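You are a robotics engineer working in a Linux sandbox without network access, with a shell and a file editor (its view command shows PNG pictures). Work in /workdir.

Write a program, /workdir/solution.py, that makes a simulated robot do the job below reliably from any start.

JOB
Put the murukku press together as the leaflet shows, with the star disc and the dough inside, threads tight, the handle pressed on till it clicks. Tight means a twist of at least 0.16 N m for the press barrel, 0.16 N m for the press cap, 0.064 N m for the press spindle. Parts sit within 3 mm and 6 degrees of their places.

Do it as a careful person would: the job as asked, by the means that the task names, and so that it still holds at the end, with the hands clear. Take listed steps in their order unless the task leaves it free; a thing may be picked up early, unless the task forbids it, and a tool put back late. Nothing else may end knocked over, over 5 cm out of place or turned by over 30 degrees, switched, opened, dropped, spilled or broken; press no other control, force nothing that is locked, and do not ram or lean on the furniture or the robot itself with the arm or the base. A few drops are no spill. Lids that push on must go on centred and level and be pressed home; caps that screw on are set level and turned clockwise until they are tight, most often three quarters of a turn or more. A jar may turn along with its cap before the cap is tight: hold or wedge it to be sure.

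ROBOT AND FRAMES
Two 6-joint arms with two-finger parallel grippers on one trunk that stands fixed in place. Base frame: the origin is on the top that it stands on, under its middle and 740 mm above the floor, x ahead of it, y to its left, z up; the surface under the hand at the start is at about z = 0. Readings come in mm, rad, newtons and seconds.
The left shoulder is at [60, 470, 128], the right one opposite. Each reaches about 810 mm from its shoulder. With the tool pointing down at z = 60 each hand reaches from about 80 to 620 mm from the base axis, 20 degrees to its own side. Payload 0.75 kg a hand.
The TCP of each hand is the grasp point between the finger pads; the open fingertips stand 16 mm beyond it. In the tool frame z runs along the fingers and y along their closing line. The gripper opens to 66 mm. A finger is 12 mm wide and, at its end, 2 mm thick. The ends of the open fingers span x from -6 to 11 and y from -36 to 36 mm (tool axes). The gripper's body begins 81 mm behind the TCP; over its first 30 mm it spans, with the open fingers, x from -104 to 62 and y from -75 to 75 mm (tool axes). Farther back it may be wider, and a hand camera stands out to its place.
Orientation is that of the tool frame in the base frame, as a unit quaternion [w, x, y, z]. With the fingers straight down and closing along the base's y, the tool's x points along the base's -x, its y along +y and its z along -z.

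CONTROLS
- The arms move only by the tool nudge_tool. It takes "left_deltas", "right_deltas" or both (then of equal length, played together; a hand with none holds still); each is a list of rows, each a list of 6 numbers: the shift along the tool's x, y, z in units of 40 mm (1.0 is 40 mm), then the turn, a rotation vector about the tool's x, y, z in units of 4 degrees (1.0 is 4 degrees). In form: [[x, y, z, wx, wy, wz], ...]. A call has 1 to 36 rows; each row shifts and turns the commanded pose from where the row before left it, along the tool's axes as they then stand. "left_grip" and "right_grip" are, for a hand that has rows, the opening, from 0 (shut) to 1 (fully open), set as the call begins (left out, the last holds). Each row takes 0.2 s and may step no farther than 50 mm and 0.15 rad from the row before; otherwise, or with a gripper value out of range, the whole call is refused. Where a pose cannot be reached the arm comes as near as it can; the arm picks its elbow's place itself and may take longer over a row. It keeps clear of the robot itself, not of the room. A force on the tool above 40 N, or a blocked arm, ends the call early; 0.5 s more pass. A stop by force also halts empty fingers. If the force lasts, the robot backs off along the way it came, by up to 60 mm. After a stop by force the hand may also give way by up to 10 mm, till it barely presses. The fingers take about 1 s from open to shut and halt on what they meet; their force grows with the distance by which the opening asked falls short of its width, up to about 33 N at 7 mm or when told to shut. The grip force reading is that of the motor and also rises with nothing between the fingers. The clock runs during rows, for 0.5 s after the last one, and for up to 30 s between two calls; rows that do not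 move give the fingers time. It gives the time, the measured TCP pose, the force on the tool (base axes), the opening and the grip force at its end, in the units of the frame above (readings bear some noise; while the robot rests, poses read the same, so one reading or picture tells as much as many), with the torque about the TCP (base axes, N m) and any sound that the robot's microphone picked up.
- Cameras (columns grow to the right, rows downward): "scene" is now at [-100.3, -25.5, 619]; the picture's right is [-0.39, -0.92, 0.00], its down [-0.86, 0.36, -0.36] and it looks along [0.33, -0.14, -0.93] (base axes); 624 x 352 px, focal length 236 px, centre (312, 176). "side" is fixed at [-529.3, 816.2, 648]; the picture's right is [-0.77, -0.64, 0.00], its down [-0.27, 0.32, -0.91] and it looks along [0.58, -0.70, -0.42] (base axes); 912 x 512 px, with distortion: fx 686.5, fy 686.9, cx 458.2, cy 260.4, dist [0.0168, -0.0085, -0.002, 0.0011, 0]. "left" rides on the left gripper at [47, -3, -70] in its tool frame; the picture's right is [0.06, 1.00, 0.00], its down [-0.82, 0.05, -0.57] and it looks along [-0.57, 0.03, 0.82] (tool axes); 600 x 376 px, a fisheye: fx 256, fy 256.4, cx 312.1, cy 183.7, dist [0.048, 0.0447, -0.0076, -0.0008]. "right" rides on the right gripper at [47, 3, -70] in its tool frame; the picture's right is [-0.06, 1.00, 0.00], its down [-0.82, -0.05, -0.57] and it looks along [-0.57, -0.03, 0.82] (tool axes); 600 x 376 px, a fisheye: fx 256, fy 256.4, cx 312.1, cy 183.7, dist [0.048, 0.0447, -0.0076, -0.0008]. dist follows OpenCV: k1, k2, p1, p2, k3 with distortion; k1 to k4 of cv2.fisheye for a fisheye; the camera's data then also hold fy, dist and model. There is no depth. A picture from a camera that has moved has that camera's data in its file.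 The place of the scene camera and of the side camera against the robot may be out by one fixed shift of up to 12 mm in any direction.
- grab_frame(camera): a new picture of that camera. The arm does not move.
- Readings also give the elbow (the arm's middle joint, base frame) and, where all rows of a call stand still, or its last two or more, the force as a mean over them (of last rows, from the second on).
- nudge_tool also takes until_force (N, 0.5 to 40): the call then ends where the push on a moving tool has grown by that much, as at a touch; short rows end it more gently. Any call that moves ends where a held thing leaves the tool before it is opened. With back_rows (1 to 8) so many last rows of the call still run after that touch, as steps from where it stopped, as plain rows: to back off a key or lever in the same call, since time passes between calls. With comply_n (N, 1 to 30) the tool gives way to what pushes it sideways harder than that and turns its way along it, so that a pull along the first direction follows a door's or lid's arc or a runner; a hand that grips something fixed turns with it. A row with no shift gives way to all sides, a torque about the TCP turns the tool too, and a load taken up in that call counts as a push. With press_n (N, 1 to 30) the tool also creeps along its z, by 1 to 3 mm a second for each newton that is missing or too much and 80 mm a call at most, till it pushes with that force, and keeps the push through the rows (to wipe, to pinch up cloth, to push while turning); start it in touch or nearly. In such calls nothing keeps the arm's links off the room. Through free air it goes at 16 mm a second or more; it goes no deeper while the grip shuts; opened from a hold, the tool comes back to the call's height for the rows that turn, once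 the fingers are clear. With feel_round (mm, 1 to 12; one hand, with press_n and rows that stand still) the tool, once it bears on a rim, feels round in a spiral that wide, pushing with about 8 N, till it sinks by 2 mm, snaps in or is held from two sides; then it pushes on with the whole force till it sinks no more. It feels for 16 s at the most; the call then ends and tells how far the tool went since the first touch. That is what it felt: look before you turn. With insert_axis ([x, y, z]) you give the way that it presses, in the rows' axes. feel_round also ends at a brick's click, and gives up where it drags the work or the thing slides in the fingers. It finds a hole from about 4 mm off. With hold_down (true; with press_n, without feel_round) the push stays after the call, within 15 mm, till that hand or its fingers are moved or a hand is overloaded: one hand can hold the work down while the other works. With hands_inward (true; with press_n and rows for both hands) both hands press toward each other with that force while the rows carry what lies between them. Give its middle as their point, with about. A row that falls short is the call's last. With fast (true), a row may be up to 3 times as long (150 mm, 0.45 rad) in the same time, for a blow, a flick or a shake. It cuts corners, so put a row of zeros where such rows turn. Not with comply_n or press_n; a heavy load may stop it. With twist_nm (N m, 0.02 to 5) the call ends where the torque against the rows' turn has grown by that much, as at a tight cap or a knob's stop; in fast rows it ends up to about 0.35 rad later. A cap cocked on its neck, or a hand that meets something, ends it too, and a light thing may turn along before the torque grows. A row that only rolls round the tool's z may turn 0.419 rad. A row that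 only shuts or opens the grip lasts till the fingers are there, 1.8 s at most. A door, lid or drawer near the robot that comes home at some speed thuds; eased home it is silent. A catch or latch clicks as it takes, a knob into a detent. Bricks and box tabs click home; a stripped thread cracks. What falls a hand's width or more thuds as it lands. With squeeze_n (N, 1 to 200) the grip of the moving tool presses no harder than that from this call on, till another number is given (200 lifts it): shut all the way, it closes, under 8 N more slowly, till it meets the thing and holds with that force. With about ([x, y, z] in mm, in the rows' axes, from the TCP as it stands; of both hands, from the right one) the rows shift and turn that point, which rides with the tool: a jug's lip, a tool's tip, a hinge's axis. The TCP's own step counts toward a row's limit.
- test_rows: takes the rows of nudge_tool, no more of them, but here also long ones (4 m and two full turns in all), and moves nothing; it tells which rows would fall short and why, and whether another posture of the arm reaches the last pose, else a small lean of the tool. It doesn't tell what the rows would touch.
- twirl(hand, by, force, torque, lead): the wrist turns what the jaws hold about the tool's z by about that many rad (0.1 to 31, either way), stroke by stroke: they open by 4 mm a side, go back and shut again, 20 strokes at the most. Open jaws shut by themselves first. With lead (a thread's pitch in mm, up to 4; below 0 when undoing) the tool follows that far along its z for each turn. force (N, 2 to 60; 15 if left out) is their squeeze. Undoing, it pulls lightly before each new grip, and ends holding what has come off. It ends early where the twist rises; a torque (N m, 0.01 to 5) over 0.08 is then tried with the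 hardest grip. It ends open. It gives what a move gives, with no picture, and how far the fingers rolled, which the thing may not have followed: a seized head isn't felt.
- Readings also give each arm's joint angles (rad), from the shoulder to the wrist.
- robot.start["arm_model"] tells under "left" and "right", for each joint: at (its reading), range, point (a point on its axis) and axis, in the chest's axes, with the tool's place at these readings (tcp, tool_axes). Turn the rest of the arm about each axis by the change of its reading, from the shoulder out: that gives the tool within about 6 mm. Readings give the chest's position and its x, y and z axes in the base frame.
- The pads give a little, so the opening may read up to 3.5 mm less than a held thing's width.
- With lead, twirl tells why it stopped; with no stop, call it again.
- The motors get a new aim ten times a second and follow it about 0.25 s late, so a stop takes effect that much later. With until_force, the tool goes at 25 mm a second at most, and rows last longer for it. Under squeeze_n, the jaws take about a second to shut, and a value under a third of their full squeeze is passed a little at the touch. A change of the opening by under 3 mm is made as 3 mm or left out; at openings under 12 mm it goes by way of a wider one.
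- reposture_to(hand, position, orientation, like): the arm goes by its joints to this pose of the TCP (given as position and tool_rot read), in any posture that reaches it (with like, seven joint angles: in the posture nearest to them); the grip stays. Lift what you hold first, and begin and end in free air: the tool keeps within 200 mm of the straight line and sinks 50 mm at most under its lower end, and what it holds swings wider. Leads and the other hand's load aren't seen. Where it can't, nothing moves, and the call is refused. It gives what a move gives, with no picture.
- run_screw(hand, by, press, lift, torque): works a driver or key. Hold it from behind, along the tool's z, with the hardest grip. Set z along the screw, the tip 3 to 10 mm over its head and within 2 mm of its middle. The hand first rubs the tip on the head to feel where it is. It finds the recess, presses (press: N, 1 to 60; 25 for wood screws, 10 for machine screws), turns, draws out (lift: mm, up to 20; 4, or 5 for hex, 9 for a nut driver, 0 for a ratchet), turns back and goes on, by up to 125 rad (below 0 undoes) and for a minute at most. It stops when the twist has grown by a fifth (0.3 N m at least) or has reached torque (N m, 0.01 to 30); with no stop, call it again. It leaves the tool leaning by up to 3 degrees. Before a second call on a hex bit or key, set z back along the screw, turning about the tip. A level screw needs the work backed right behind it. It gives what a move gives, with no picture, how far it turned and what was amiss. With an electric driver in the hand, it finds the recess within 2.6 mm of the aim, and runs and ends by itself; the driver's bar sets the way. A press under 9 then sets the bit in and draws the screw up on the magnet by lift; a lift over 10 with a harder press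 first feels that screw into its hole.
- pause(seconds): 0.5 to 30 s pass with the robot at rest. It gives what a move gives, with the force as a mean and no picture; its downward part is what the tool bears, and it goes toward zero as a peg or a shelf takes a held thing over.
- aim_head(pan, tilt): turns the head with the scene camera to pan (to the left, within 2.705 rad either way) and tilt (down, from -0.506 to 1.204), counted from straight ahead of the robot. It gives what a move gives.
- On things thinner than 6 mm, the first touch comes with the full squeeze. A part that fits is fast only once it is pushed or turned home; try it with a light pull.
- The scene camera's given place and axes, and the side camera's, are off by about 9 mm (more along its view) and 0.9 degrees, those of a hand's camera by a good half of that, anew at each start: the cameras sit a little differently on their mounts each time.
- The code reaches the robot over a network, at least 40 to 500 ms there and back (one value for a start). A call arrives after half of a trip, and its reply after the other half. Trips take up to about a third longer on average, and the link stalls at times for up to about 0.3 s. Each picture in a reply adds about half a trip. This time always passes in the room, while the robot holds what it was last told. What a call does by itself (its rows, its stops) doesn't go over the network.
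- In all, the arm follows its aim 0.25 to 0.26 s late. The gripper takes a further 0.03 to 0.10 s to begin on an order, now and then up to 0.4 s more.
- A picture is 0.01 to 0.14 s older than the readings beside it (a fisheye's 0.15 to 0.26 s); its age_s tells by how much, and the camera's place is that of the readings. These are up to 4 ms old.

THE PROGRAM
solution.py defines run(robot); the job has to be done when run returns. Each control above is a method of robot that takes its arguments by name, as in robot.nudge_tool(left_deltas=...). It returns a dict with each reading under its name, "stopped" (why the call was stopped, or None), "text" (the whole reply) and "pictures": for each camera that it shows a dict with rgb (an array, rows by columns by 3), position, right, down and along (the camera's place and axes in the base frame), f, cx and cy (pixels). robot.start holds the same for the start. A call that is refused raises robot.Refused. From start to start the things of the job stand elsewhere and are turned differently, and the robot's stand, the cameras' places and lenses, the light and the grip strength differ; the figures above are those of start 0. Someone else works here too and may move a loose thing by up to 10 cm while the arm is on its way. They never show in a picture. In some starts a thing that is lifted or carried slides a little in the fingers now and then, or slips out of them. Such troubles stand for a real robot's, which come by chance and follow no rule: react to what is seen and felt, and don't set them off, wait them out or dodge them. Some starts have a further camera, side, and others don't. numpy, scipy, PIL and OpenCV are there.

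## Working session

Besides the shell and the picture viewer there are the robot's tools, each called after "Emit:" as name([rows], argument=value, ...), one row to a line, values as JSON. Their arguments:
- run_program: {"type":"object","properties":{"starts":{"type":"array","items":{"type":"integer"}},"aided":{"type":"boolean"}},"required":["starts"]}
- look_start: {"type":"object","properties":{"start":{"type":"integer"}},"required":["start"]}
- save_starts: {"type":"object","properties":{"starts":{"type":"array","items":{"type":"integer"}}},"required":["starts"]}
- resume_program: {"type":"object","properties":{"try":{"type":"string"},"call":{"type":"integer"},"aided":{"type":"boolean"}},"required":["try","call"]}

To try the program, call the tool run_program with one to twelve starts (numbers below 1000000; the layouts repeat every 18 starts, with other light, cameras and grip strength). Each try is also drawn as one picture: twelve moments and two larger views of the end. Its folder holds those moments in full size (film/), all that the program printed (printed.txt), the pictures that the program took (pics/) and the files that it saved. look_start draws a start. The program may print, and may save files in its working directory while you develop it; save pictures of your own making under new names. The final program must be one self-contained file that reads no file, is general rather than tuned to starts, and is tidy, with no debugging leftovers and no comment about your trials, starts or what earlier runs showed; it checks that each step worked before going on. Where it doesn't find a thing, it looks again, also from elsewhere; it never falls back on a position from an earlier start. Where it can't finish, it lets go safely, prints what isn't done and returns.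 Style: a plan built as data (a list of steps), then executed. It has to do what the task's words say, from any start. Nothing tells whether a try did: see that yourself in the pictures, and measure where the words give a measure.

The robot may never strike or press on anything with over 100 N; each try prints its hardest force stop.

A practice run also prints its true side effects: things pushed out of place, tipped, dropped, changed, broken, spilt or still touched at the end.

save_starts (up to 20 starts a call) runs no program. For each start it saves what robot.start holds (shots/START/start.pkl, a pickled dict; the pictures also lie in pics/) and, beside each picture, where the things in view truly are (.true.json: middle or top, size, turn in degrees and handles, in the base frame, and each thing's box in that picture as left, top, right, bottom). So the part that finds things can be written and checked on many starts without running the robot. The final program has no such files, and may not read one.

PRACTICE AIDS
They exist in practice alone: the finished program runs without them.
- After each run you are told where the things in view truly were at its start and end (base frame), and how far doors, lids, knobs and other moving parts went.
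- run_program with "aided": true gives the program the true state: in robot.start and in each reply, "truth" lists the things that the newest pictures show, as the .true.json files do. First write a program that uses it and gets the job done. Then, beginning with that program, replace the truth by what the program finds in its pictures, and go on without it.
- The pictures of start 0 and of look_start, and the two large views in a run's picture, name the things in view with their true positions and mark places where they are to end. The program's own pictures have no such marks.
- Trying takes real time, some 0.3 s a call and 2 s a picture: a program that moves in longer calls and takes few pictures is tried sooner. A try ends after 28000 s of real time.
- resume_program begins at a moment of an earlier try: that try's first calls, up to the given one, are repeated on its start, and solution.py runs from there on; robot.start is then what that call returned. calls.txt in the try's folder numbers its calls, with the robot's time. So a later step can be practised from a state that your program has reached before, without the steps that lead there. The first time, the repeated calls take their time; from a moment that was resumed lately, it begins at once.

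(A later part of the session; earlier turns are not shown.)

View /workdir/v/a.png

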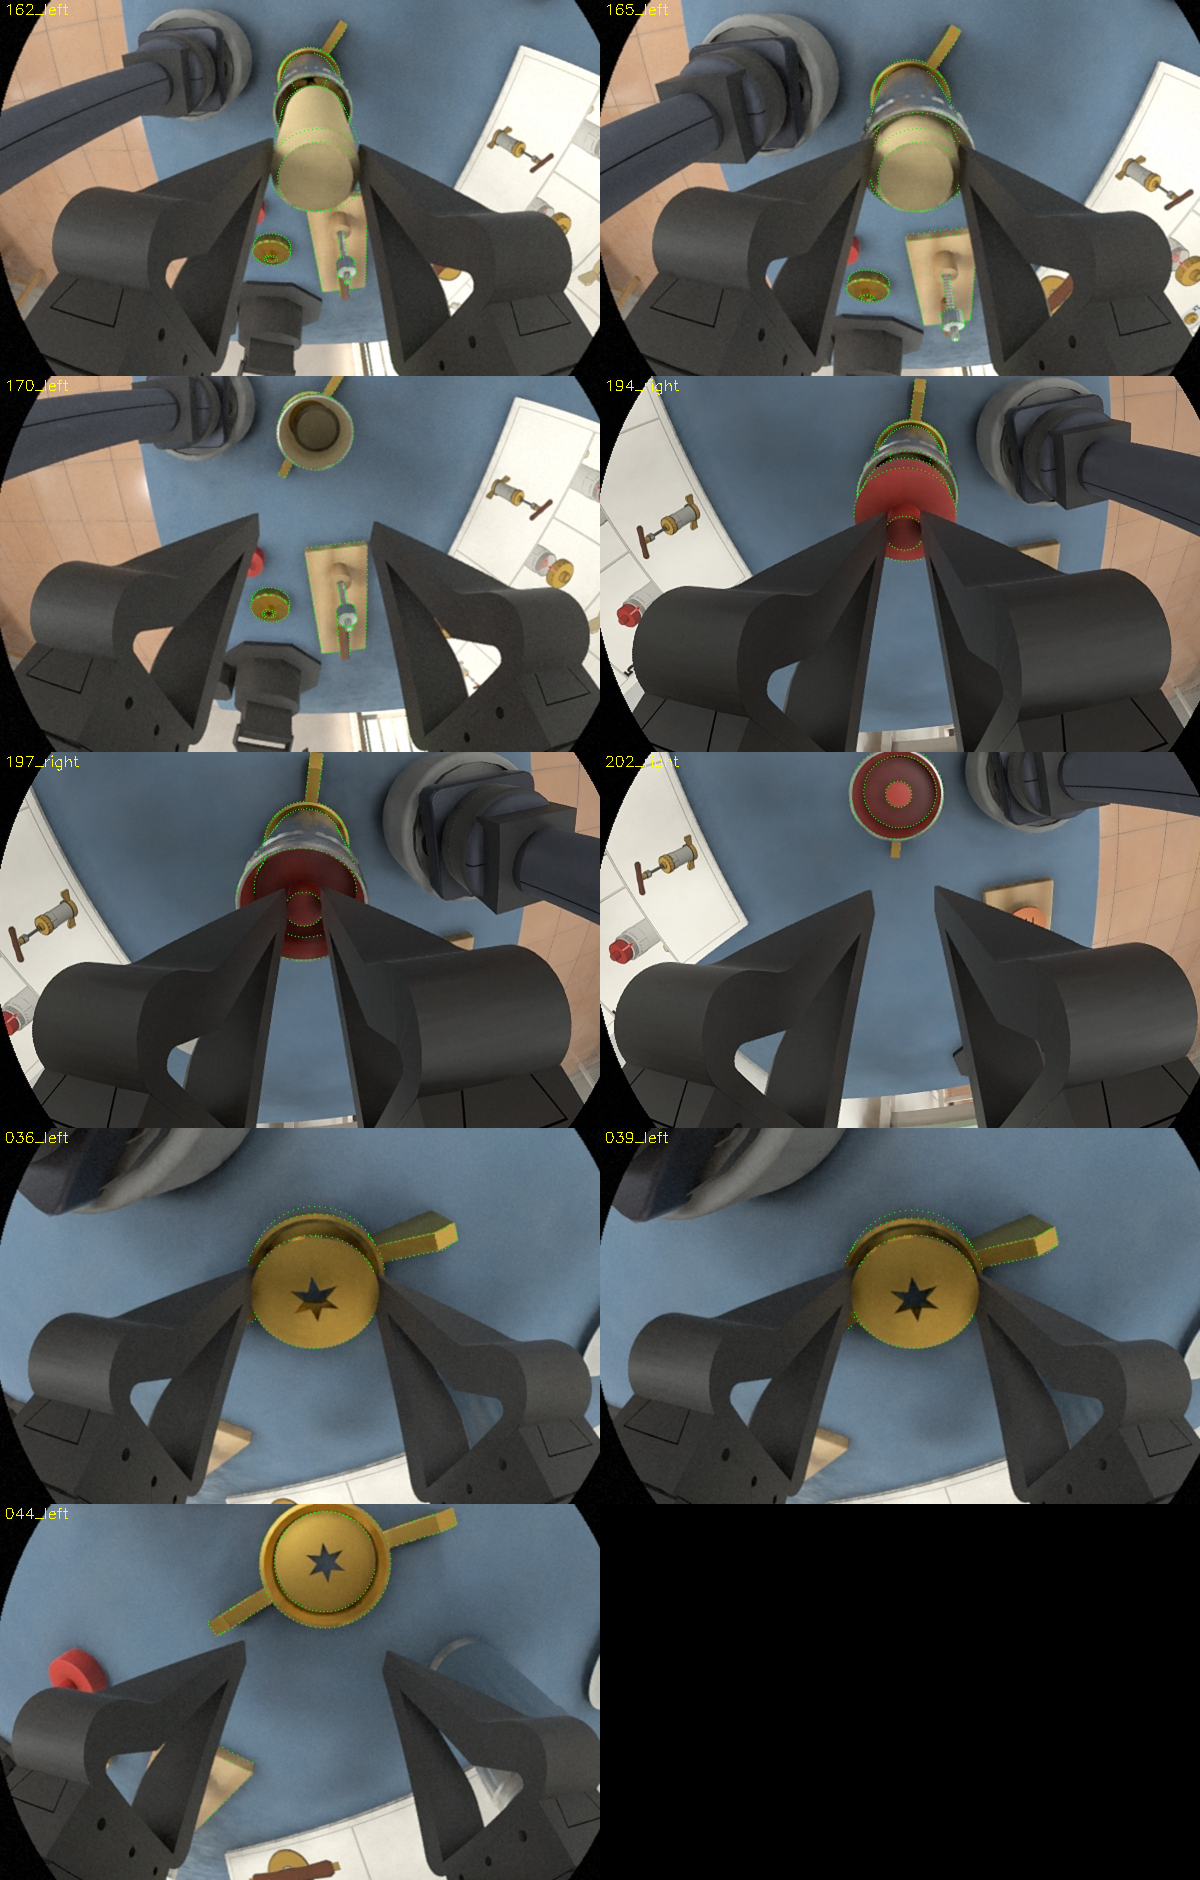

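```bash
cd /workdir && ls . src dev runs && wc -l src/*.py && cat build.py && cat src/10_head.py src/20_picture.py
```

```text
.:
build.py
dev
mont.py
pics
runs
sheet.py
shots
solution.py
src
start0
v

dev:
ba.pkl
base0.py
c_handle.py
c_handle0.py
c_spindle.py
calib.py
colours.py
e1.py
e2.py
e3.py
e4.py
e5.py
e6.py
e7.py
eng.py
errmodel.py
fing.py
fing2.py
fits.pkl
fits2.pkl
fric.py
hook.py
joints.py
kin0.py
layouts.pkl
lib.py
mkworlds.py
mounts.pkl
posefit.py
prof.py
r1.py
r2.py
r3.py
shapeba.py
stiff.py
t1.py
t2.py
t3.py
t4.py
t_disc.py
t_replay.py
t_wedge.py
vis0.py

runs:
002_start0
003_start0
003_start1
003_start2
004_start0
004_start1
005_start0
006_start0
007_start0
007_start1
008_start0
008_start1
009_start0
010_start0
011_start0
012_start0
013_start0
014_start0
015_start0
015_start1
016_start1
017_start1
018_start1
019_start1
020_start1
021_start1
021_start2
022_start1

src:
10_head.py
20_picture.py
30_shapes.py
40_belief.py
50_world.py
60_arm.py
70_job.py
  166 src/10_head.py
  150 src/20_picture.py
  203 src/30_shapes.py
  202 src/40_belief.py
  244 src/50_world.py
  217 src/60_arm.py
  264 src/70_job.py
 1446 total
#!/usr/bin/env python3
"""build.py [dev-file ...]: concatenate src/*.py (and development add-ons) into solution.py"""
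import sys,glob
parts=[open(f).read().strip('\n') for f in sorted(glob.glob('src/*.py'))+sys.argv[1:]]
open('solution.py','w').write('\n\n\n'.join(parts)+'\n')
"""Assemble the murukku press: ring, star disc, barrel, dough, piston, cap, spindle, handle.

The joint readings are some degrees off, so one filter estimates the arms' errors, the cameras'
mounts and the poses of all things from the outlines that the pictures show. The job itself is
the list PLAN at the end of this file. Units are mm, rad and N; z points up.
"""
import functools
import itertools
import typing

import cv2
import numpy as np
from scipy.linalg import block_diag
from scipy.spatial.transform import Rotation

DEG = np.pi / 180
EX, EY, EZ = np.eye(3)
SIDE = {"left": 1, "right": -1}


class Failed(Exception):
    """A step did not work out."""


# ---------------------------------------------------------------------------------------------
# Geometry
# ---------------------------------------------------------------------------------------------

def rot(vector):
    return cv2.Rodrigues(np.array(vector, float).reshape(3, 1))[0]


def rotvec(matrix):
    return Rotation.from_matrix(matrix).as_rotvec()


def norm(v):
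    return np.linalg.norm(v, axis=-1)


def unit(v):
    return v / (norm(v)[..., None] + 1e-12)


def wrap(angle, period=2 * np.pi):
    return (angle + period / 2) % period - period / 2


def heading(angle):
    return np.array([np.cos(angle), np.sin(angle), 0.0])


def ramp(x, zero, one):
    return np.clip((x - zero) / (one - zero), 0, 1)


def twists(point, axes=np.eye(3)):
    """Twists (velocity at the origin, turn) of shifts along axes and turns about them at point."""
    return np.block([[axes, np.cross(point, axes.T).T], [np.zeros((3, 3)), axes]])


class Pose:
    def __init__(self, p=(0, 0, 0), R=np.eye(3)):
        self.p, self.R = np.array(p, float), R

    def __matmul__(self, other):
        if isinstance(other, Pose):
            return Pose(self.p + self.R @ other.p, self.R @ other.R)
        return np.asarray(other) @ self.R.T + self.p

    def local(self, points):
        return (points - self.p) @ self.R

    def inv(self):
        return Pose(-self.p @ self.R, self.R.T)

    def shifted(self, shift):
        return Pose(self.p + shift, self.R)

    def raised(self, dz):
        return self.shifted(dz * EZ)

    def moved(self, step):
        return Pose(self.p + step[:3], rot(step[3:]) @ self.R)

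    def step_to(self, other):
        return np.r_[other.p - self.p, rotvec(other.R @ self.R.T)]

    @property
    def yaw(self):
        return np.arctan2(-self.R[0, 1], self.R[1, 1])

    @property
    def tilt(self):
        return np.arccos(np.clip(self.R[2, 2], -1, 1))


def lattice(xs, ys, zs):
    return np.stack(np.meshgrid(xs, ys, zs, indexing="ij"), -1).reshape(-1, 3).astype(float)


def circle(radius, z, count=20):
    angle = (np.arange(count) + 0.3) * 2 * np.pi / count
    return np.c_[radius * np.cos(angle), radius * np.sin(angle), np.full(count, z)]


def spaced(low, high, pitch):
    return np.linspace(low, high, int(np.ceil((high - low) / pitch)) + 1)


def upright(p, yaw=0.0):
    return Pose(p, rot(yaw * EZ))


def hand_at(p, yaw, pitch=0.0):
    """Tool pose with the fingers down, its camera facing yaw, then pitched up toward yaw."""
    return Pose(p, rot(yaw * EZ) @ rot(-pitch * EY) @ np.diag([-1.0, 1.0, -1.0]))


class Tube:
    """Solid of revolution about the z axis of frame."""

    def __init__(self, inner, outer, low, high, frame=Pose()):
        self.inner, self.outer, self.low, self.high, self.frame = inner, outer, low, high, frame

    def cuts(self, a, b, skin=0.3):
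        """Which of the segments a-b pass through the solid."""
        a = self.frame.local(a)
        d = self.frame.local(b) - a
        dz = np.where(abs(d[:, 2]) < 1e-9, 1e-9, d[:, 2])
        ends = (self.low + skin - a[:, 2]) / dz, (self.high - skin - a[:, 2]) / dz
        t0, t1 = np.maximum(np.minimum(*ends), 0), np.minimum(np.maximum(*ends), 1)
        near = np.clip(-(a[:, :2] * d[:, :2]).sum(1) / ((d[:, :2] ** 2).sum(1) + 1e-9), t0, t1)
        r0, r1, least = (norm(a[:, :2] + d[:, :2] * t[:, None]) for t in (t0, t1, near))
        in_wall = np.maximum(r0, r1) > self.inner + skin if self.inner else True
        return (t1 > t0) & (least < self.outer - skin) & in_wall

    def distance(self, points):
        p = self.frame.local(points)
        out = np.c_[norm(p[:, :2]) - self.outer, np.maximum(self.low - p[:, 2], p[:, 2] - self.high)]
        return norm(np.maximum(out, 0)) + np.minimum(out.max(1), 0)

    def surface(self):
        count = max(6, int(self.outer / 2))
        return self.frame @ np.vstack([circle(self.outer, z, count) for z in spaced(self.low, self.high, 16)])


class Box:
    def __init__(self, low, high, frame=Pose()):
        self.low, self.high, self.frame = np.array(low, float), np.array(high, float), frame

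    def cuts(self, a, b, skin=0.3):
        a = self.frame.local(a)
        d = self.frame.local(b) - a
        d = np.where(abs(d) < 1e-9, 1e-9, d)
        ends = (self.low + skin - a) / d, (self.high - skin - a) / d
        return np.minimum(np.maximum(*ends).min(1), 1) > np.maximum(np.minimum(*ends).max(1), 0)

    def distance(self, points):
        p = self.frame.local(points)
        out = np.maximum(self.low - p, p - self.high)
        return norm(np.maximum(out, 0)) + np.minimum(out.max(1), 0)

    def surface(self):
        points = lattice(*[spaced(low, high, 18) for low, high in zip(self.low, self.high)])
        return self.frame @ points[((points == self.low) | (points == self.high)).any(1)]
# ---------------------------------------------------------------------------------------------
# Pictures
# ---------------------------------------------------------------------------------------------

def band(x, a, b, c, d):
    return ramp(x, a, b) * ramp(x, d, c)


# How well a pixel fits a material, from log(R/G), log(B/G) and log(G), each less the table's.
MATERIALS = {
    "table": lambda a, b, g: band(a, -0.2, -0.1, 0.1, 0.2) * ramp(b, -0.22, -0.1) * ramp(g, -1.0, -0.6),
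    "brass": lambda a, b, g: band(a, 0.05, 0.15, 0.68, 0.82) * ramp(b, -0.5, -0.72),
    "yellow": lambda a, b, g: band(a, 0.05, 0.15, 0.65, 0.78) * ramp(b, -0.65, -0.85),
    "red": lambda a, b, g: ramp(a, 0.6, 0.85) * ramp(b, -0.62, -0.45),
    "orange": lambda a, b, g: band(a, 0.5, 0.65, 1.0, 1.15) * ramp(b, -0.4, -0.55),
    "brown": lambda a, b, g: band(a, 0.5, 0.62, 1.05, 1.25) * ramp(g, 0.1, -0.15) * ramp(b, -0.9, -0.7),
    "wood": lambda a, b, g: band(a, 0.25, 0.35, 0.58, 0.7) * band(b, -0.9, -0.75, -0.4, -0.28),
    "dough": lambda a, b, g: (band(a, 0.1, 0.2, 0.43, 0.53) * band(b, -0.8, -0.66, -0.42, -0.3)
                              * ramp(g, -0.1, 0.3)),
    "grey": lambda a, b, g: (band(a, 0.06, 0.15, 0.32, 0.42) * band(b, -0.48, -0.36, -0.12, -0.04)
                             * ramp(g, -0.6, -0.25)),
    "white": lambda a, b, g: band(a, 0.06, 0.15, 0.34, 0.42) * ramp(b, -0.45, -0.36) * ramp(g, 0.2, 0.4),
    "dark": lambda a, b, g: ramp(g, -0.3, -0.8) * ramp(a, 0.5, 0.35),
    "lit": lambda a, b, g: ramp(g, -0.75, -0.35),
    "cool": lambda a, b, g: ramp(b, -0.5, -0.35) * ramp(a, 0.5, 0.38),
}


class Picture:
    """One camera frame: its lens, its colours and its edges. Points are in the camera's axes."""

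    def __init__(self, camera, data, table_colour=None):
        self.camera, self.rgb = camera, data["rgb"]
        self.height, self.width = self.rgb.shape[:2]
        self.lens = np.array(data["dist"]) if data.get("model") == "fisheye" else None
        self.focal = np.array([data["f"], data.get("fy", data["f"])])
        self.centre = np.array([data["cx"], data["cy"]])
        axes = np.stack([data["right"], data["down"], data["along"]], 1)
        self.given = Pose(data["position"], Rotation.from_matrix(axes).as_matrix())
        image = self.rgb.astype(np.float32)
        r, g, b = np.moveaxis(cv2.GaussianBlur(image, (0, 0), 0.7), 2, 0)
        self.tones = np.dstack([(r + g + b) / 3, r - b, g - (r + b) / 2])
        colour = np.dstack([np.log((r + 4) / (g + 4)), np.log((b + 4) / (g + 4)), np.log(g + 4)])
        self.table_colour = self._table_colour(colour, table_colour)
        self.colour = colour - self.table_colour
        self.maps = {}
        self.usable = np.zeros((self.height, self.width), np.uint8)
        self.usable[3:-3, 3:-3] = 1
        if self.lens is not None:
            rows, columns = np.indices(self.usable.shape)
            self.usable[np.hypot(columns - self.centre[0], rows - self.centre[1]) > 285] = 0

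    @staticmethod
    def _table_colour(colour, earlier):
        """The table top is the bluest large surface; it serves as the white balance."""
        pixels = colour[::3, ::3].reshape(-1, 3)
        pixels = pixels[pixels[:, 2] > 3.8]
        blueness = pixels[:, 1] - pixels[:, 0]
        level = np.percentile(blueness, 95) if len(pixels) else 0
        if level < 0.12:
            return np.float32([-0.19, 0.15, 4.6]) if earlier is None else earlier
        return np.median(pixels[abs(blueness - level + 0.03) < 0.08], axis=0)

    def material(self, name):
        if name not in self.maps:
            channels = np.moveaxis(self.colour, 2, 0)
            fits = [MATERIALS[m](*channels) for m in name.split("|")]
            self.maps[name] = np.max(fits, axis=0).astype(np.float32)
        return self.maps[name]

    def over_table(self, pixels):
        top = cv2.morphologyEx((self.material("table") > 0.7).astype(np.uint8), cv2.MORPH_OPEN, np.ones((7, 7)))
        if top.any():
            cv2.fillConvexPoly(top, cv2.convexHull(cv2.findNonZero(top)), 1)
        return self.sample(top & self.usable, pixels, cv2.INTER_NEAREST) > 0

    def grain(self, blur):
        """The direction of the edges, as cosine and sine of twice the normal's angle."""
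        if blur not in self.maps:
            dy, dx = np.gradient(self.tones, axis=(0, 1))
            grain = np.dstack([(dx * dx - dy * dy).sum(2), (2 * dx * dy).sum(2)])
            grain = cv2.GaussianBlur(grain / (norm(grain)[..., None] + 25), (0, 0), blur)
            self.maps[blur] = grain * max(1, blur / 2)
        return self.maps[blur]

    def _bend(self, angle):
        k, square = self.lens, angle * angle
        return angle * (1 + square * (k[0] + square * (k[1] + square * (k[2] + square * k[3]))))

    def project(self, X):
        if self.lens is None:
            scale = 1 / np.maximum(X[..., 2], 1e-3)
        else:
            off = np.hypot(X[..., 0], X[..., 1]) + 1e-9
            angle = np.arctan2(off, X[..., 2])
            scale = (self._bend(np.minimum(angle, 1.4)) + np.maximum(angle - 1.4, 0)) / off
        return self.centre + self.focal * X[..., :2] * scale[..., None]

    def ray(self, pixels):
        x = (np.asarray(pixels, float) - self.centre) / self.focal
        if self.lens is None:
            return unit(np.concatenate([x, np.ones_like(x[..., :1])], -1))
        angles = np.linspace(0, 1.4, 400)
        angle = np.interp(norm(x), self._bend(angles), angles)[..., None]
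        return np.concatenate([unit(x) * np.sin(angle), np.cos(angle)], -1)

    @staticmethod
    def sample(image, pixels, how=cv2.INTER_LINEAR):
        count = pixels.size // 2
        sheet = np.zeros((count // 256 + 1, 256, 2), np.float32)
        sheet.reshape(-1, 2)[:count] = np.clip(pixels, -9, 9999).reshape(-1, 2)
        values = cv2.remap(image, sheet, None, how).reshape(-1, *image.shape[2:])
        return values[:count].reshape(pixels.shape[:-1] + image.shape[2:])

    def shows(self, pixels):
        return self.sample(self.usable, pixels, cv2.INTER_NEAREST) > 0

    def blank(self, outline):
        """Leave out what lies within a closed outline."""
        mask = np.zeros_like(self.usable)
        cv2.fillPoly(mask, [np.round(np.clip(self.project(outline), -3000, 3000)).astype(np.int32)], 1)
        self.usable[cv2.dilate(mask, np.ones((7, 7), np.uint8)) > 0] = 0

    def across(self, X, T):
        """Pixels of the points X, and the tangents T and outward normals as they show there."""
        at = self.project(X)
        along = unit(self.project(X + 0.05 * T) - at)
        return at, along, np.stack([-along[..., 1], along[..., 0]], -1)

    def edges(self, X, T, reach):
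        """Seek an edge across each outline point; give its plane through the lens and a weight."""
        at, along, out = self.across(X, T)
        steps = np.arange(-reach - 1, reach + 1.01, 0.5)
        grid = (at[:, None, None] + out[:, None, None] * steps[:, None, None]
                + along[:, None, None] * np.array([[-1.0], [0.0], [1.0]]))
        tones = self.sample(self.tones, grid).mean(2)
        slope, steps = norm(tones[:, 2:] - tones[:, :-2]), steps[1:-1]
        middle = slope[:, 1:-1]
        peaks = (middle >= slope[:, 2:]) & (middle > slope[:, :-2])
        merit = peaks * np.sqrt(middle) * np.exp(-(steps[1:-1] / reach) ** 2)
        i, k = np.arange(len(X)), merit.argmax(1) + 1
        before, top, after = slope[i, k - 1], slope[i, k], slope[i, k + 1]
        offset = steps[k] + np.clip(0.25 * (before - after) / np.minimum(before - 2 * top + after, -1e-6),
                                    -0.5, 0.5)
        edge = at + out * offset[:, None]
        ray = self.ray(edge)
        planes = unit(np.cross(ray, self.ray(edge + 0.5 * along)))
        return planes, ramp(top, 2, 9) * (merit.max(1) > 0)
```

```bash
cd /workdir && cat src/30_shapes.py src/40_belief.py
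```

```text
# ---------------------------------------------------------------------------------------------
# The things: origin at the middle of the underside, z along the axis
# ---------------------------------------------------------------------------------------------

def rim(radius, z, hole=False, frame=Pose()):
    """A circular edge. Outlines give points and tangents that have the material on their left."""
    def outline(eye, spacing):
        points = circle(radius, z, int(np.clip(2 * np.pi * radius / spacing, 10, 80)))
        tangents = unit(np.cross(EZ, points)) * np.sign(frame.local(eye)[2] - z) * (-1 if hole else 1)
        return frame @ points, tangents @ frame.R.T
    return outline


def wall(radius, low, high, frame=Pose(), flare=0.0):
    """The two side lines of a cylinder as the eye sees them; flare widens it toward its high end."""
    def outline(eye, spacing):
        eye = frame.local(eye)
        away, abreast = np.hypot(*eye[:2]), radius + flare * (eye[2] - low) / (high - low)
        if away < 1.25 * abs(abreast):
            return np.zeros((0, 3)), np.zeros((0, 3))
        seen = (high - low) * away / norm(eye - (low + high) / 2 * EZ)
        count = int(np.clip(seen / spacing, 1, 25))
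        shares = (np.arange(count)[:, None] + 0.5) / count
        points, tangents = [], []
        for side in (1, -1):
            out = heading(np.arctan2(eye[1], eye[0]) + side * np.arccos(abreast / away))
            along = flare * out + (high - low) * EZ
            points.append(radius * out + low * EZ + shares * along)
            tangents.append(np.tile(side * unit(along), (count, 1)))
        return frame @ np.vstack(points), np.vstack(tangents) @ frame.R.T
    return outline


def line(a, b):
    a, b = np.array(a, float), np.array(b, float)

    def outline(eye, spacing):
        count = int(np.clip(norm(b - a) / spacing / 1.3, 2, 25))
        return a + np.outer((np.arange(count) + 0.5) / count, b - a), np.tile(unit(b - a), (count, 1))
    return outline


def chain(*corners):
    return [line(a, b) for a, b in zip(corners, corners[1:])]


def half_turned(corners):
    return [(-x, -y, z) for x, y, z in corners]


class Shape:
    """Solids hide and obstruct, outlines are fitted to edges, patches are matched by colour.

    Patches off the solids tell what lies round the thing where it first stands.
    """

    def __init__(self, height, solids, outlines=(), patches=(), period=None):
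        self.height, self.solids, self.outlines, self.period = height, solids, outlines, period
        self.patches = [(material, np.vstack(points)) for material, *points in patches]
        self.own = [patch for patch in self.patches if self.distance(patch[1]).mean() < 1.5]

    def cuts(self, a, b, skin=0.3):
        return np.any([solid.cuts(a, b, skin) for solid in self.solids], axis=0)

    def distance(self, points):
        return np.min([solid.distance(points) for solid in self.solids], axis=0)

    def surface(self):
        return np.vstack([solid.surface() for solid in self.solids])

    def bounds(self):
        return self.surface.min(0) - 4, self.surface.max(0) + 4

    def gap(self, points, far=40):
        """Least distance of the points from the shape, up to far."""
        near = points[((points > self.bounds[0] - far) & (points < self.bounds[1] + far)).all(1)]
        return self.distance(near).min(initial=far) if len(near) else far


def board(length, extras=()):
    x, y = length / 2, 40
    corners = [(x, y), (-x, y), (-x, -y), (x, -y), (x, y)]
    along = np.linspace(8 - x, x - 8, 9)
    return Shape(
        10, [Box((-x, -y, 0), (x, y, 10)), *extras],
        [edge for z in (0, 10) for edge in chain(*[c + (z,) for c in corners])],
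        [("wood", lattice(along, [-33, 33], [10])),
         ("wood", lattice([6 - x, x - 6], [-30, -22, 22, 30], [10])),
         ("table", lattice(along, [-50, 50], [3])),
         ("table", lattice([-x - 10, x + 10], [-25, 0, 25], [3]))], period=np.pi)


def disc(material, behind):
    return Shape(3, [Tube(0, 24.5, 0, 3)], [rim(24.5, 3), rim(24.5, 0)],
                 [(material, circle(14, 3, 10), circle(20.5, 3)), (behind, circle(30, 1))])


WING_TOP = [(33, -4, 15), (54, -4, 24), (62, -4, 20), (62, 4, 20), (54, 4, 24), (33, 4, 15)]
WING_SLOPE = Pose((54, 0, 24), rot(-23.2 * DEG * EY))
BAR = [Pose((0, 0, 23.4), rot(turn * DEG * EY)) for turn in (90, -90)]
LEAFLET_FACE = Pose((0, 0, 0), rot(31 * DEG * EY))
OFF_BRASS = "table|wood|grey|dark"

SHAPES = {
    "ring": Shape(
        15,
        [Tube(25.4, 30, 0, 12), Tube(28, 30, 12, 15), Tube(17.5, 30, 0, 4)]
        + [solid for turn in (Pose(), upright((0, 0, 0), np.pi)) for solid in (
            Box((30, -4, 0), (62, 4, 14), turn), Box((-25, -4, -10), (0, 4, 0), turn @ WING_SLOPE),
            Box((48, -4, 0), (62, 4, 20), turn))],
        [rim(30, 15), rim(30, 0), rim(17.5, 4, hole=True), wall(30, 1, 14),
         *chain(*WING_TOP), *chain(*half_turned(WING_TOP))],
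        [("brass", circle(21, 4.4, 12), circle(28.8, 15.4), circle(30.4, 8)),
         ("brass", [(s * x, 0, z) for s in (1, -1) for x, z in ((38, 18), (45, 21), (52, 24), (57, 23))]),
         ("table|brass", circle(9, 2, 8)),
         ("table", lattice([-48, 48], [-16, 16], [8]), lattice([-16, 0, 16], [-39, 39], [6]))], period=np.pi),
    "disc": disc("yellow", OFF_BRASS),
    "barrel": Shape(
        105, [Tube(23.3, 25, 0, 91), Tube(23.3, 24.7, 91, 105)],
        [rim(23.3, 105, hole=True), rim(24.7, 105), wall(25, 10, 88), rim(25, 0)],
        [("dark", circle(8, 105, 8), circle(17, 105, 14)), ("lit", circle(24, 105.4, 24)),
         ("cool", circle(24, 105.4)), ("lit", circle(33, 105))]),
    "dough": Shape(
        70, [Tube(0, 19, 3.5, 66.5), Tube(0, 15.5, 0, 70)],
        [rim(19, 66.5), rim(15.5, 70), rim(19, 3.5), wall(19, 5, 64)],
        [("dough", circle(6, 70.4, 6), circle(13, 70.4, 12)), ("dough|wood", circle(19.4, 45), circle(19.4, 20)),
         ("cool", circle(27, 66), circle(30, 6))]),
    "piston": Shape(
        31, [Tube(0, 21, 0, 18), Tube(0, 7, 18, 31)], [rim(21, 18), rim(21, 0), wall(21, 1, 17), rim(7, 31)],
        [("red", circle(11, 18.4, 8), circle(17, 18.4, 14)), ("cool", circle(27, 15))]),
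    "cap": Shape(
        26, [Tube(4.5, 28.5, 0, 15), Tube(4.5, 10, 15, 23), Tube(7, 10, 23, 26)],
        [rim(28.5, 15), rim(28.8, 0), wall(28.8, 1, 14), rim(10, 26), rim(7, 26, hole=True)],
        [("brass", circle(24, 15.4)), ("brass", circle(14, 15.4, 12)), ("table|dark", circle(36, 12))]),
    "spindle": Shape(
        101, [Tube(0, 4, 0, 97), Tube(0, 2.7, 97, 101), Tube(0, 10.8, 72.4, 87.2)],
        [rim(10.8, 87.2), rim(10.8, 72.4), wall(11, 73, 86), wall(4, 3, 70), wall(4.1, 88, 96), rim(2.7, 101)],
        [("grey", circle(6.5, 87.6, 8), circle(9, 87.6, 12)), ("table|wood|brass", circle(15.5, 84))]),
    "handle": Shape(
        32, [Tube(0, 8.8, 0, 16)] + [solid for half in BAR for solid in (
            Tube(0, 7.4, 0, 50, half), Tube(0, 8.4, 0, 6, half), Tube(0, 8.5, 42, 50, half), Tube(0, 6, 50, 55, half))],
        [rim(8.9, 0), wall(8.9, 1, 11)] + [outline for half in BAR for outline in (
            wall(8.9, 0, 20, half, -1.6), wall(7.3, 20, 50, half, 1.6), wall(8.9, 50, 55, half, -2.9),
            rim(6, 55, frame=half))],
        [("brown", lattice(np.linspace(-36, 36, 7), [-3, 3], [32.4])),
         ("brown", lattice([-50, -46, 46, 50], [-2, 2], [32.4])),
         ("table|wood|grey", lattice([-44, -28, 28, 44], [-15, 15], [24])),
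         ("table|wood|grey", lattice([-63, 63], [-3, 3], [24]))], period=np.pi),
    "saucer": Shape(12, [Tube(0, 40, 0, 5), Tube(55, 61.1, 10.5, 12)], [rim(61.1, 12)],
                    [("grey", circle(44, 9), circle(55, 12.4)), ("table", circle(69, 10))]),
    "disc holder": board(250),
    "spindle holder": board(220, [Tube(4.5, 14, 10, 38, Pose((-75, 0, 0)))]),
    "leaflet": Shape(
        0, [Box((0, -210, 0), (5, 210, 310), LEAFLET_FACE), Box((0, -210, 0), (190, 210, 4))], [],
        [("white", LEAFLET_FACE @ lattice([-1], np.linspace(-196, 196, 11), [14])),
         ("table", lattice([-14], np.linspace(-196, 196, 11), [0])),
         ("white", LEAFLET_FACE @ lattice([-1], [-196, 196], [14, 40, 70, 100])),
         ("table|dark", LEAFLET_FACE @ lattice([-1], [-228, 228], [10, 30, 55, 80]))], period=2 * np.pi),
}

# Corners of one finger at opening 0 (tool axes): tip, tip's far corner, far edge, outer edge.
TIP, FAR_TIP, FAR_EDGE, OUTER_EDGE = np.array(
    [(8.71, 0.42, 16.32), (-1.03, -0.13, 14.94), (-23.29, 6.1, -45.35), (16.5, 20.21, -25.38)])


def both_fingers(points, width):
    return [(points + width / 2 * EY) * (1, side, 1) for side in (1, -1)]


def open_fingers(width):
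    """The fingers as the camera on the same hand sees them."""
    corners = TIP + 0.7 * (OUTER_EDGE - TIP), TIP, FAR_TIP, FAR_TIP + 0.75 * (FAR_EDGE - FAR_TIP)
    one, other = both_fingers(np.array(corners), width)
    inside = np.vstack([np.linspace(TIP + (-4, 1, -6), FAR_EDGE + (4, 2, 12), 10),
                        np.linspace(TIP + (0, 1, -10), OUTER_EDGE + (-2, -5, 10), 8)])
    beside = np.vstack([np.linspace(FAR_TIP + (-3, -3, 0), FAR_EDGE + (0, -6, 15), 10),
                        np.linspace(TIP + (0, 3, 3), OUTER_EDGE + (-1, -2, 14), 8)])
    return Shape(0, [Box((0, 0, -90), (1, 1, -89))], chain(*one) + chain(*other[::-1]),
                 [("dark", *both_fingers(inside, width)), ("lit", *both_fingers(beside, width))])


def finger_outlines(width):
    corners = np.array([TIP, OUTER_EDGE + (1, -3, 3), (22, 50, -22), (22, 55, -60), (-30, 60, -66),
                        (-30, 7, -66), FAR_EDGE, FAR_TIP, TIP])
    return both_fingers(np.vstack([np.linspace(a, b, 10) for a, b in zip(corners, corners[1:])]), width)


@functools.lru_cache(maxsize=None)
def hand_shape(width):
    """The gripper in the tool's axes, with the camera block on its -x side."""
    def finger(x0, x1, y0, y1, z0, z1):
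        return [Box((x0, width / 2 + y0, z0), (x1, width / 2 + y1, z1)),
                Box((x0, -width / 2 - y1, z0), (x1, -width / 2 - y0, z1))]
    return Shape(0, finger(-5, 11, 0, 6, 2, 16) + finger(-10, 14, 0, 13, -12, 2) + finger(-16, 17, 0, 21, -27, -12)
                 + finger(-24, 20, 4, 32, -50, -27) + finger(-27, 20, 6, 42, -81, -50)
                 + [Box((-35, -75, -112), (25, 75, -81)), Box((-110, -22, -145), (-20, 22, -95)),
                    Box((25, -16, -100), (62, 16, -64)), Box((-32, -34, -235), (32, 34, -112))])


MAST = Shape(0, [Tube(0, 50, 0, 44), Tube(0, 38, 44, 105),
                 Box((-19, -19, -10), (19, 19, 520), Pose((-15, 0, 105), rot(-18.2 * DEG * EY)))])
# ---------------------------------------------------------------------------------------------
# Estimation
# ---------------------------------------------------------------------------------------------

def spread(across, height=None, tilt=0.0, yaw=None):
    """Standard deviations of a pose, from mm and degrees."""
    height, yaw = across if height is None else height, tilt if yaw is None else yaw
    return np.array([across, across, height, tilt * DEG, tilt * DEG, yaw * DEG])


class Belief:
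    """Mean and covariance of all that is estimated. It also serves as the frame of the table."""

    pose = Pose()

    def __init__(self):
        self.x, self.P = np.zeros(0), np.zeros((0, 0))

    def add(self, sigma):
        self.x = np.r_[self.x, np.zeros(len(sigma))]
        self.P = block_diag(self.P, np.diag(np.square(sigma)))
        return slice(len(self.x) - len(sigma), len(self.x))

    def jacobian(self):
        return np.zeros((6, len(self.x)))

    def update(self, evidence, prior=None):
        """Kalman step from a prior; each item is (Jacobian, information, gradient) at the present mean."""
        x, P = prior or (self.x, self.P)
        information, pull = np.zeros_like(P), np.zeros_like(x)
        for J, N, gradient in evidence:
            information += J.T @ N @ J
            pull += J.T @ (N @ J @ (self.x - x) - gradient)
        P = np.linalg.solve(np.eye(len(x)) + P @ information, P)
        self.x, self.P = x + P @ pull, (P + P.T) / 2


class Frame:
    """An estimated pose: a small correction of a base pose, in the axes of a parent frame."""

    def __init__(self, belief, base=None, sigma=np.zeros(6), parent=None):
        self.belief, self.block = belief, belief.add(sigma)
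        self.base, self.parent = base, parent or belief

    @property
    def own(self):
        return self.base.moved(self.belief.x[self.block])

    @property
    def pose(self):
        return self.parent.pose @ self.own

    def jacobian(self):
        J, parent = self.parent.jacobian(), self.parent.pose
        J[:, self.block] += twists(parent @ self.own.p, parent.R)
        return J

    def relative(self, other):
        """Jacobian of this frame's motion against another, in this frame's axes."""
        pose = self.pose
        return np.linalg.solve(twists(pose.p, pose.R), self.jacobian() - other.jacobian())

    def fade(self, keep, sigma):
        belief = self.belief
        belief.x[self.block] *= keep
        belief.P[self.block] *= keep
        belief.P[:, self.block] *= keep
        belief.P[self.block, self.block] += np.diag(np.square(sigma))

    def put(self, base, sigma, parent=None):
        self.base, self.parent = base, parent or self.belief
        self.fade(0, sigma)

    def loosen(self, sigma, about=(0, 0, 0)):
        """Add doubt in this frame's axes; the turns are about its point given by about."""
        own = self.own
        G = np.linalg.solve(twists(own.p), twists(own @ about, own.R))
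        self.belief.P[self.block, self.block] += G @ np.diag(np.square(sigma)) @ G.T

    def attach(self, parent):
        """Hang this frame on another one without changing what is known of it."""
        belief, pose = self.belief, self.pose
        F = np.eye(len(belief.x))
        F[self.block] = np.linalg.solve(twists(pose.p, parent.pose.R), self.jacobian() - parent.jacobian())
        belief.P = F @ belief.P @ F.T
        belief.x[self.block] = 0
        self.base, self.parent = parent.pose.inv() @ pose, parent

    def observe(self, other, pose, sigma):
        """Take in that this frame has the given pose in the other; sigma is in its own axes."""
        error = (other.pose @ pose).step_to(self.pose).reshape(2, 3) @ self.pose.R
        N = np.diag(1 / np.square(sigma))
        self.belief.update([(self.relative(other), N, N @ error.ravel())])


class Thing(Frame):
    def __init__(self, belief, name, shape):
        super().__init__(belief)
        self.name, self.shape = name, shape
        self.as_found = True    # what lies round it still looks as its shape tells
        self.visible = True     # not shut away in the press

    @property
    def top(self):
        return self.pose @ (self.shape.height * EZ)


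class Sight:
    """What one picture should show of one thing. Points are in the thing's axes."""

    def __init__(self, thing, picture, camera, blockers, pose=None):
        self.thing, self.picture, self.camera = thing, picture, camera
        shape, pose = thing.shape, pose or thing.pose
        self.view = camera.pose.inv() @ pose
        eye, middle = self.view.inv().p, shape.height / 2 * EZ
        self.pixel = norm(eye - middle) / picture.focal[0]
        outlines = [outline(eye, 3 * self.pixel) for outline in shape.outlines] + [(np.zeros((0, 3)),) * 2]
        X, T = (np.vstack(part) for part in zip(*outlines))
        patches = shape.patches if thing.as_found else shape.own
        points = np.vstack([X] + [p for _, p in patches])
        seen = picture.shows(picture.project(self.view @ points))
        if seen.any():
            seen &= ~shape.cuts(points, eye[None])
            for other, at in blockers:
                if other is not shape:
                    into = at.inv() @ pose
                    seen &= ~other.cuts(into @ points, (into @ eye)[None])
        seen_X, *seen_patches = np.split(seen, np.cumsum([len(X)] + [len(p) for _, p in patches])[:-1])
        self.patches = [(m, p[s]) for (m, p), s in zip(patches, seen_patches) if s.sum() >= 3]
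        self.coverage = np.concatenate(seen_patches[:max(len(shape.own), 1)]).mean()
        outward = unit(np.cross(X - eye, T)) * self.pixel
        free = [~shape.cuts(2 * (X + d * outward) - eye, eye[None], 0) for d in (0.8, 3, -3)]
        seen_X &= free[0] | ~(free[1] | free[2])
        self.X, self.T = X[seen_X], T[seen_X]
        self.fitting = 0.0

    def _pixels(self, points, steps):
        turns = self.view.R @ Rotation.from_rotvec(steps[:, 3:]).as_matrix()
        return self.picture.project(points @ turns.transpose(0, 2, 1) + (self.view @ steps[:, :3])[:, None])

    def colour_match(self, steps=np.zeros((1, 6))):
        """From 0 to 1, for each of some steps away from the expected pose."""
        picture = self.picture
        shares = [picture.sample(picture.material(material), self._pixels(points, steps)).mean(1)
                  for material, points in self.patches] or [np.zeros(len(steps))]
        return np.exp(np.log(0.05 + 0.95 * np.array(shares)).mean(0))

    def edge_match(self, steps=np.zeros((1, 6)), blur=1):
        if len(self.X) < 8:
            return np.zeros(len(steps))
        some = slice(None, None, 1 + len(self.X) // 70)
        x, y = self.picture.across(self.view @ self.X[some], self.T[some] @ self.view.R.T)[2].T
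        grain = self.picture.sample(self.picture.grain(blur), self._pixels(self.X[some], steps))
        return np.clip(grain[..., 0] * (x * x - y * y) + grain[..., 1] * 2 * x * y, -0.2, 1).mean(1)

    def search(self, covariance):
        """The step within a covariance that matches best, by rounds of ever closer sampling."""
        random = np.random.default_rng(0)
        values, axes = np.linalg.eigh(covariance)
        root = (axes * np.sqrt(np.maximum(values, 0))).T
        probes = self.patches[0][1]
        width = norm(norm(self._pixels(probes, root) - self._pixels(probes, 0 * root)).mean(1))
        best, scale = np.zeros((1, 6)), 1.4
        while True:
            count = 900 if scale > 1 else 300
            draws = best[random.integers(len(best), size=count)] + scale * random.normal(size=(count, 6))
            draws = np.vstack([best, draws])
            blur = 1 if scale * width < 5 else 2 if scale * width < 12 else 4
            merit = (self.colour_match(draws @ root) + self.edge_match(draws @ root, blur)
                     - 0.006 * (draws ** 2).sum(1))
            best = draws[np.argsort(-merit)[:12]]
            if scale * width < 1.2:
                return best[0] @ root
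            scale *= 0.55

    def _evidence(self, X, planes, weights, soft=np.inf):
        view = self.camera.pose.inv() @ self.thing.pose
        points, normals = view @ X, planes @ view.R
        gain = self.picture.focal[0] / norm(points)
        miss = (planes * points).sum(1) * gain
        weights = weights / (1 + (miss / soft) ** 2) ** 2
        A = np.c_[normals * gain[:, None], np.cross(X, normals) * gain[:, None], np.ones(len(X))]
        N, gradient = A.T @ (A * weights[:, None]), A.T @ (miss * weights)
        # Flaws of the shape and the edges' bias limit what a single picture can tell.
        limit = np.eye(7) + N * np.r_[spread(0.15 * self.pixel + 0.05, tilt=0.3), 0.3] ** 2
        N, gradient = np.linalg.solve(limit, N), np.linalg.solve(limit, gradient)
        return (self.thing.relative(self.camera), N[:6, :6], gradient[:6]), miss

    def rough_evidence(self, step):
        """That the thing shows, within a few pixels, as it would after this step."""
        X = np.vstack([self.X, self.patches[0][1]])
        X = X[np.linspace(0, len(X) - 1, 12).astype(int)]
        rays = self.view @ (Pose().moved(step) @ X)
        planes = np.vstack([unit(np.cross(rays, axis)) for axis in (EX, EY)])
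        return self._evidence(np.vstack([X, X]), planes, np.full(len(planes), 1 / 9))[0]

    def edge_evidence(self, reach):
        self.view = self.camera.pose.inv() @ self.thing.pose
        planes, weights = self.picture.edges(self.view @ self.X, self.T @ self.view.R.T, reach)
        evidence, miss = self._evidence(self.X, planes, weights, soft=0.7 * reach)
        self.fitting = np.mean((abs(miss) < 1) * weights)
        return evidence
```

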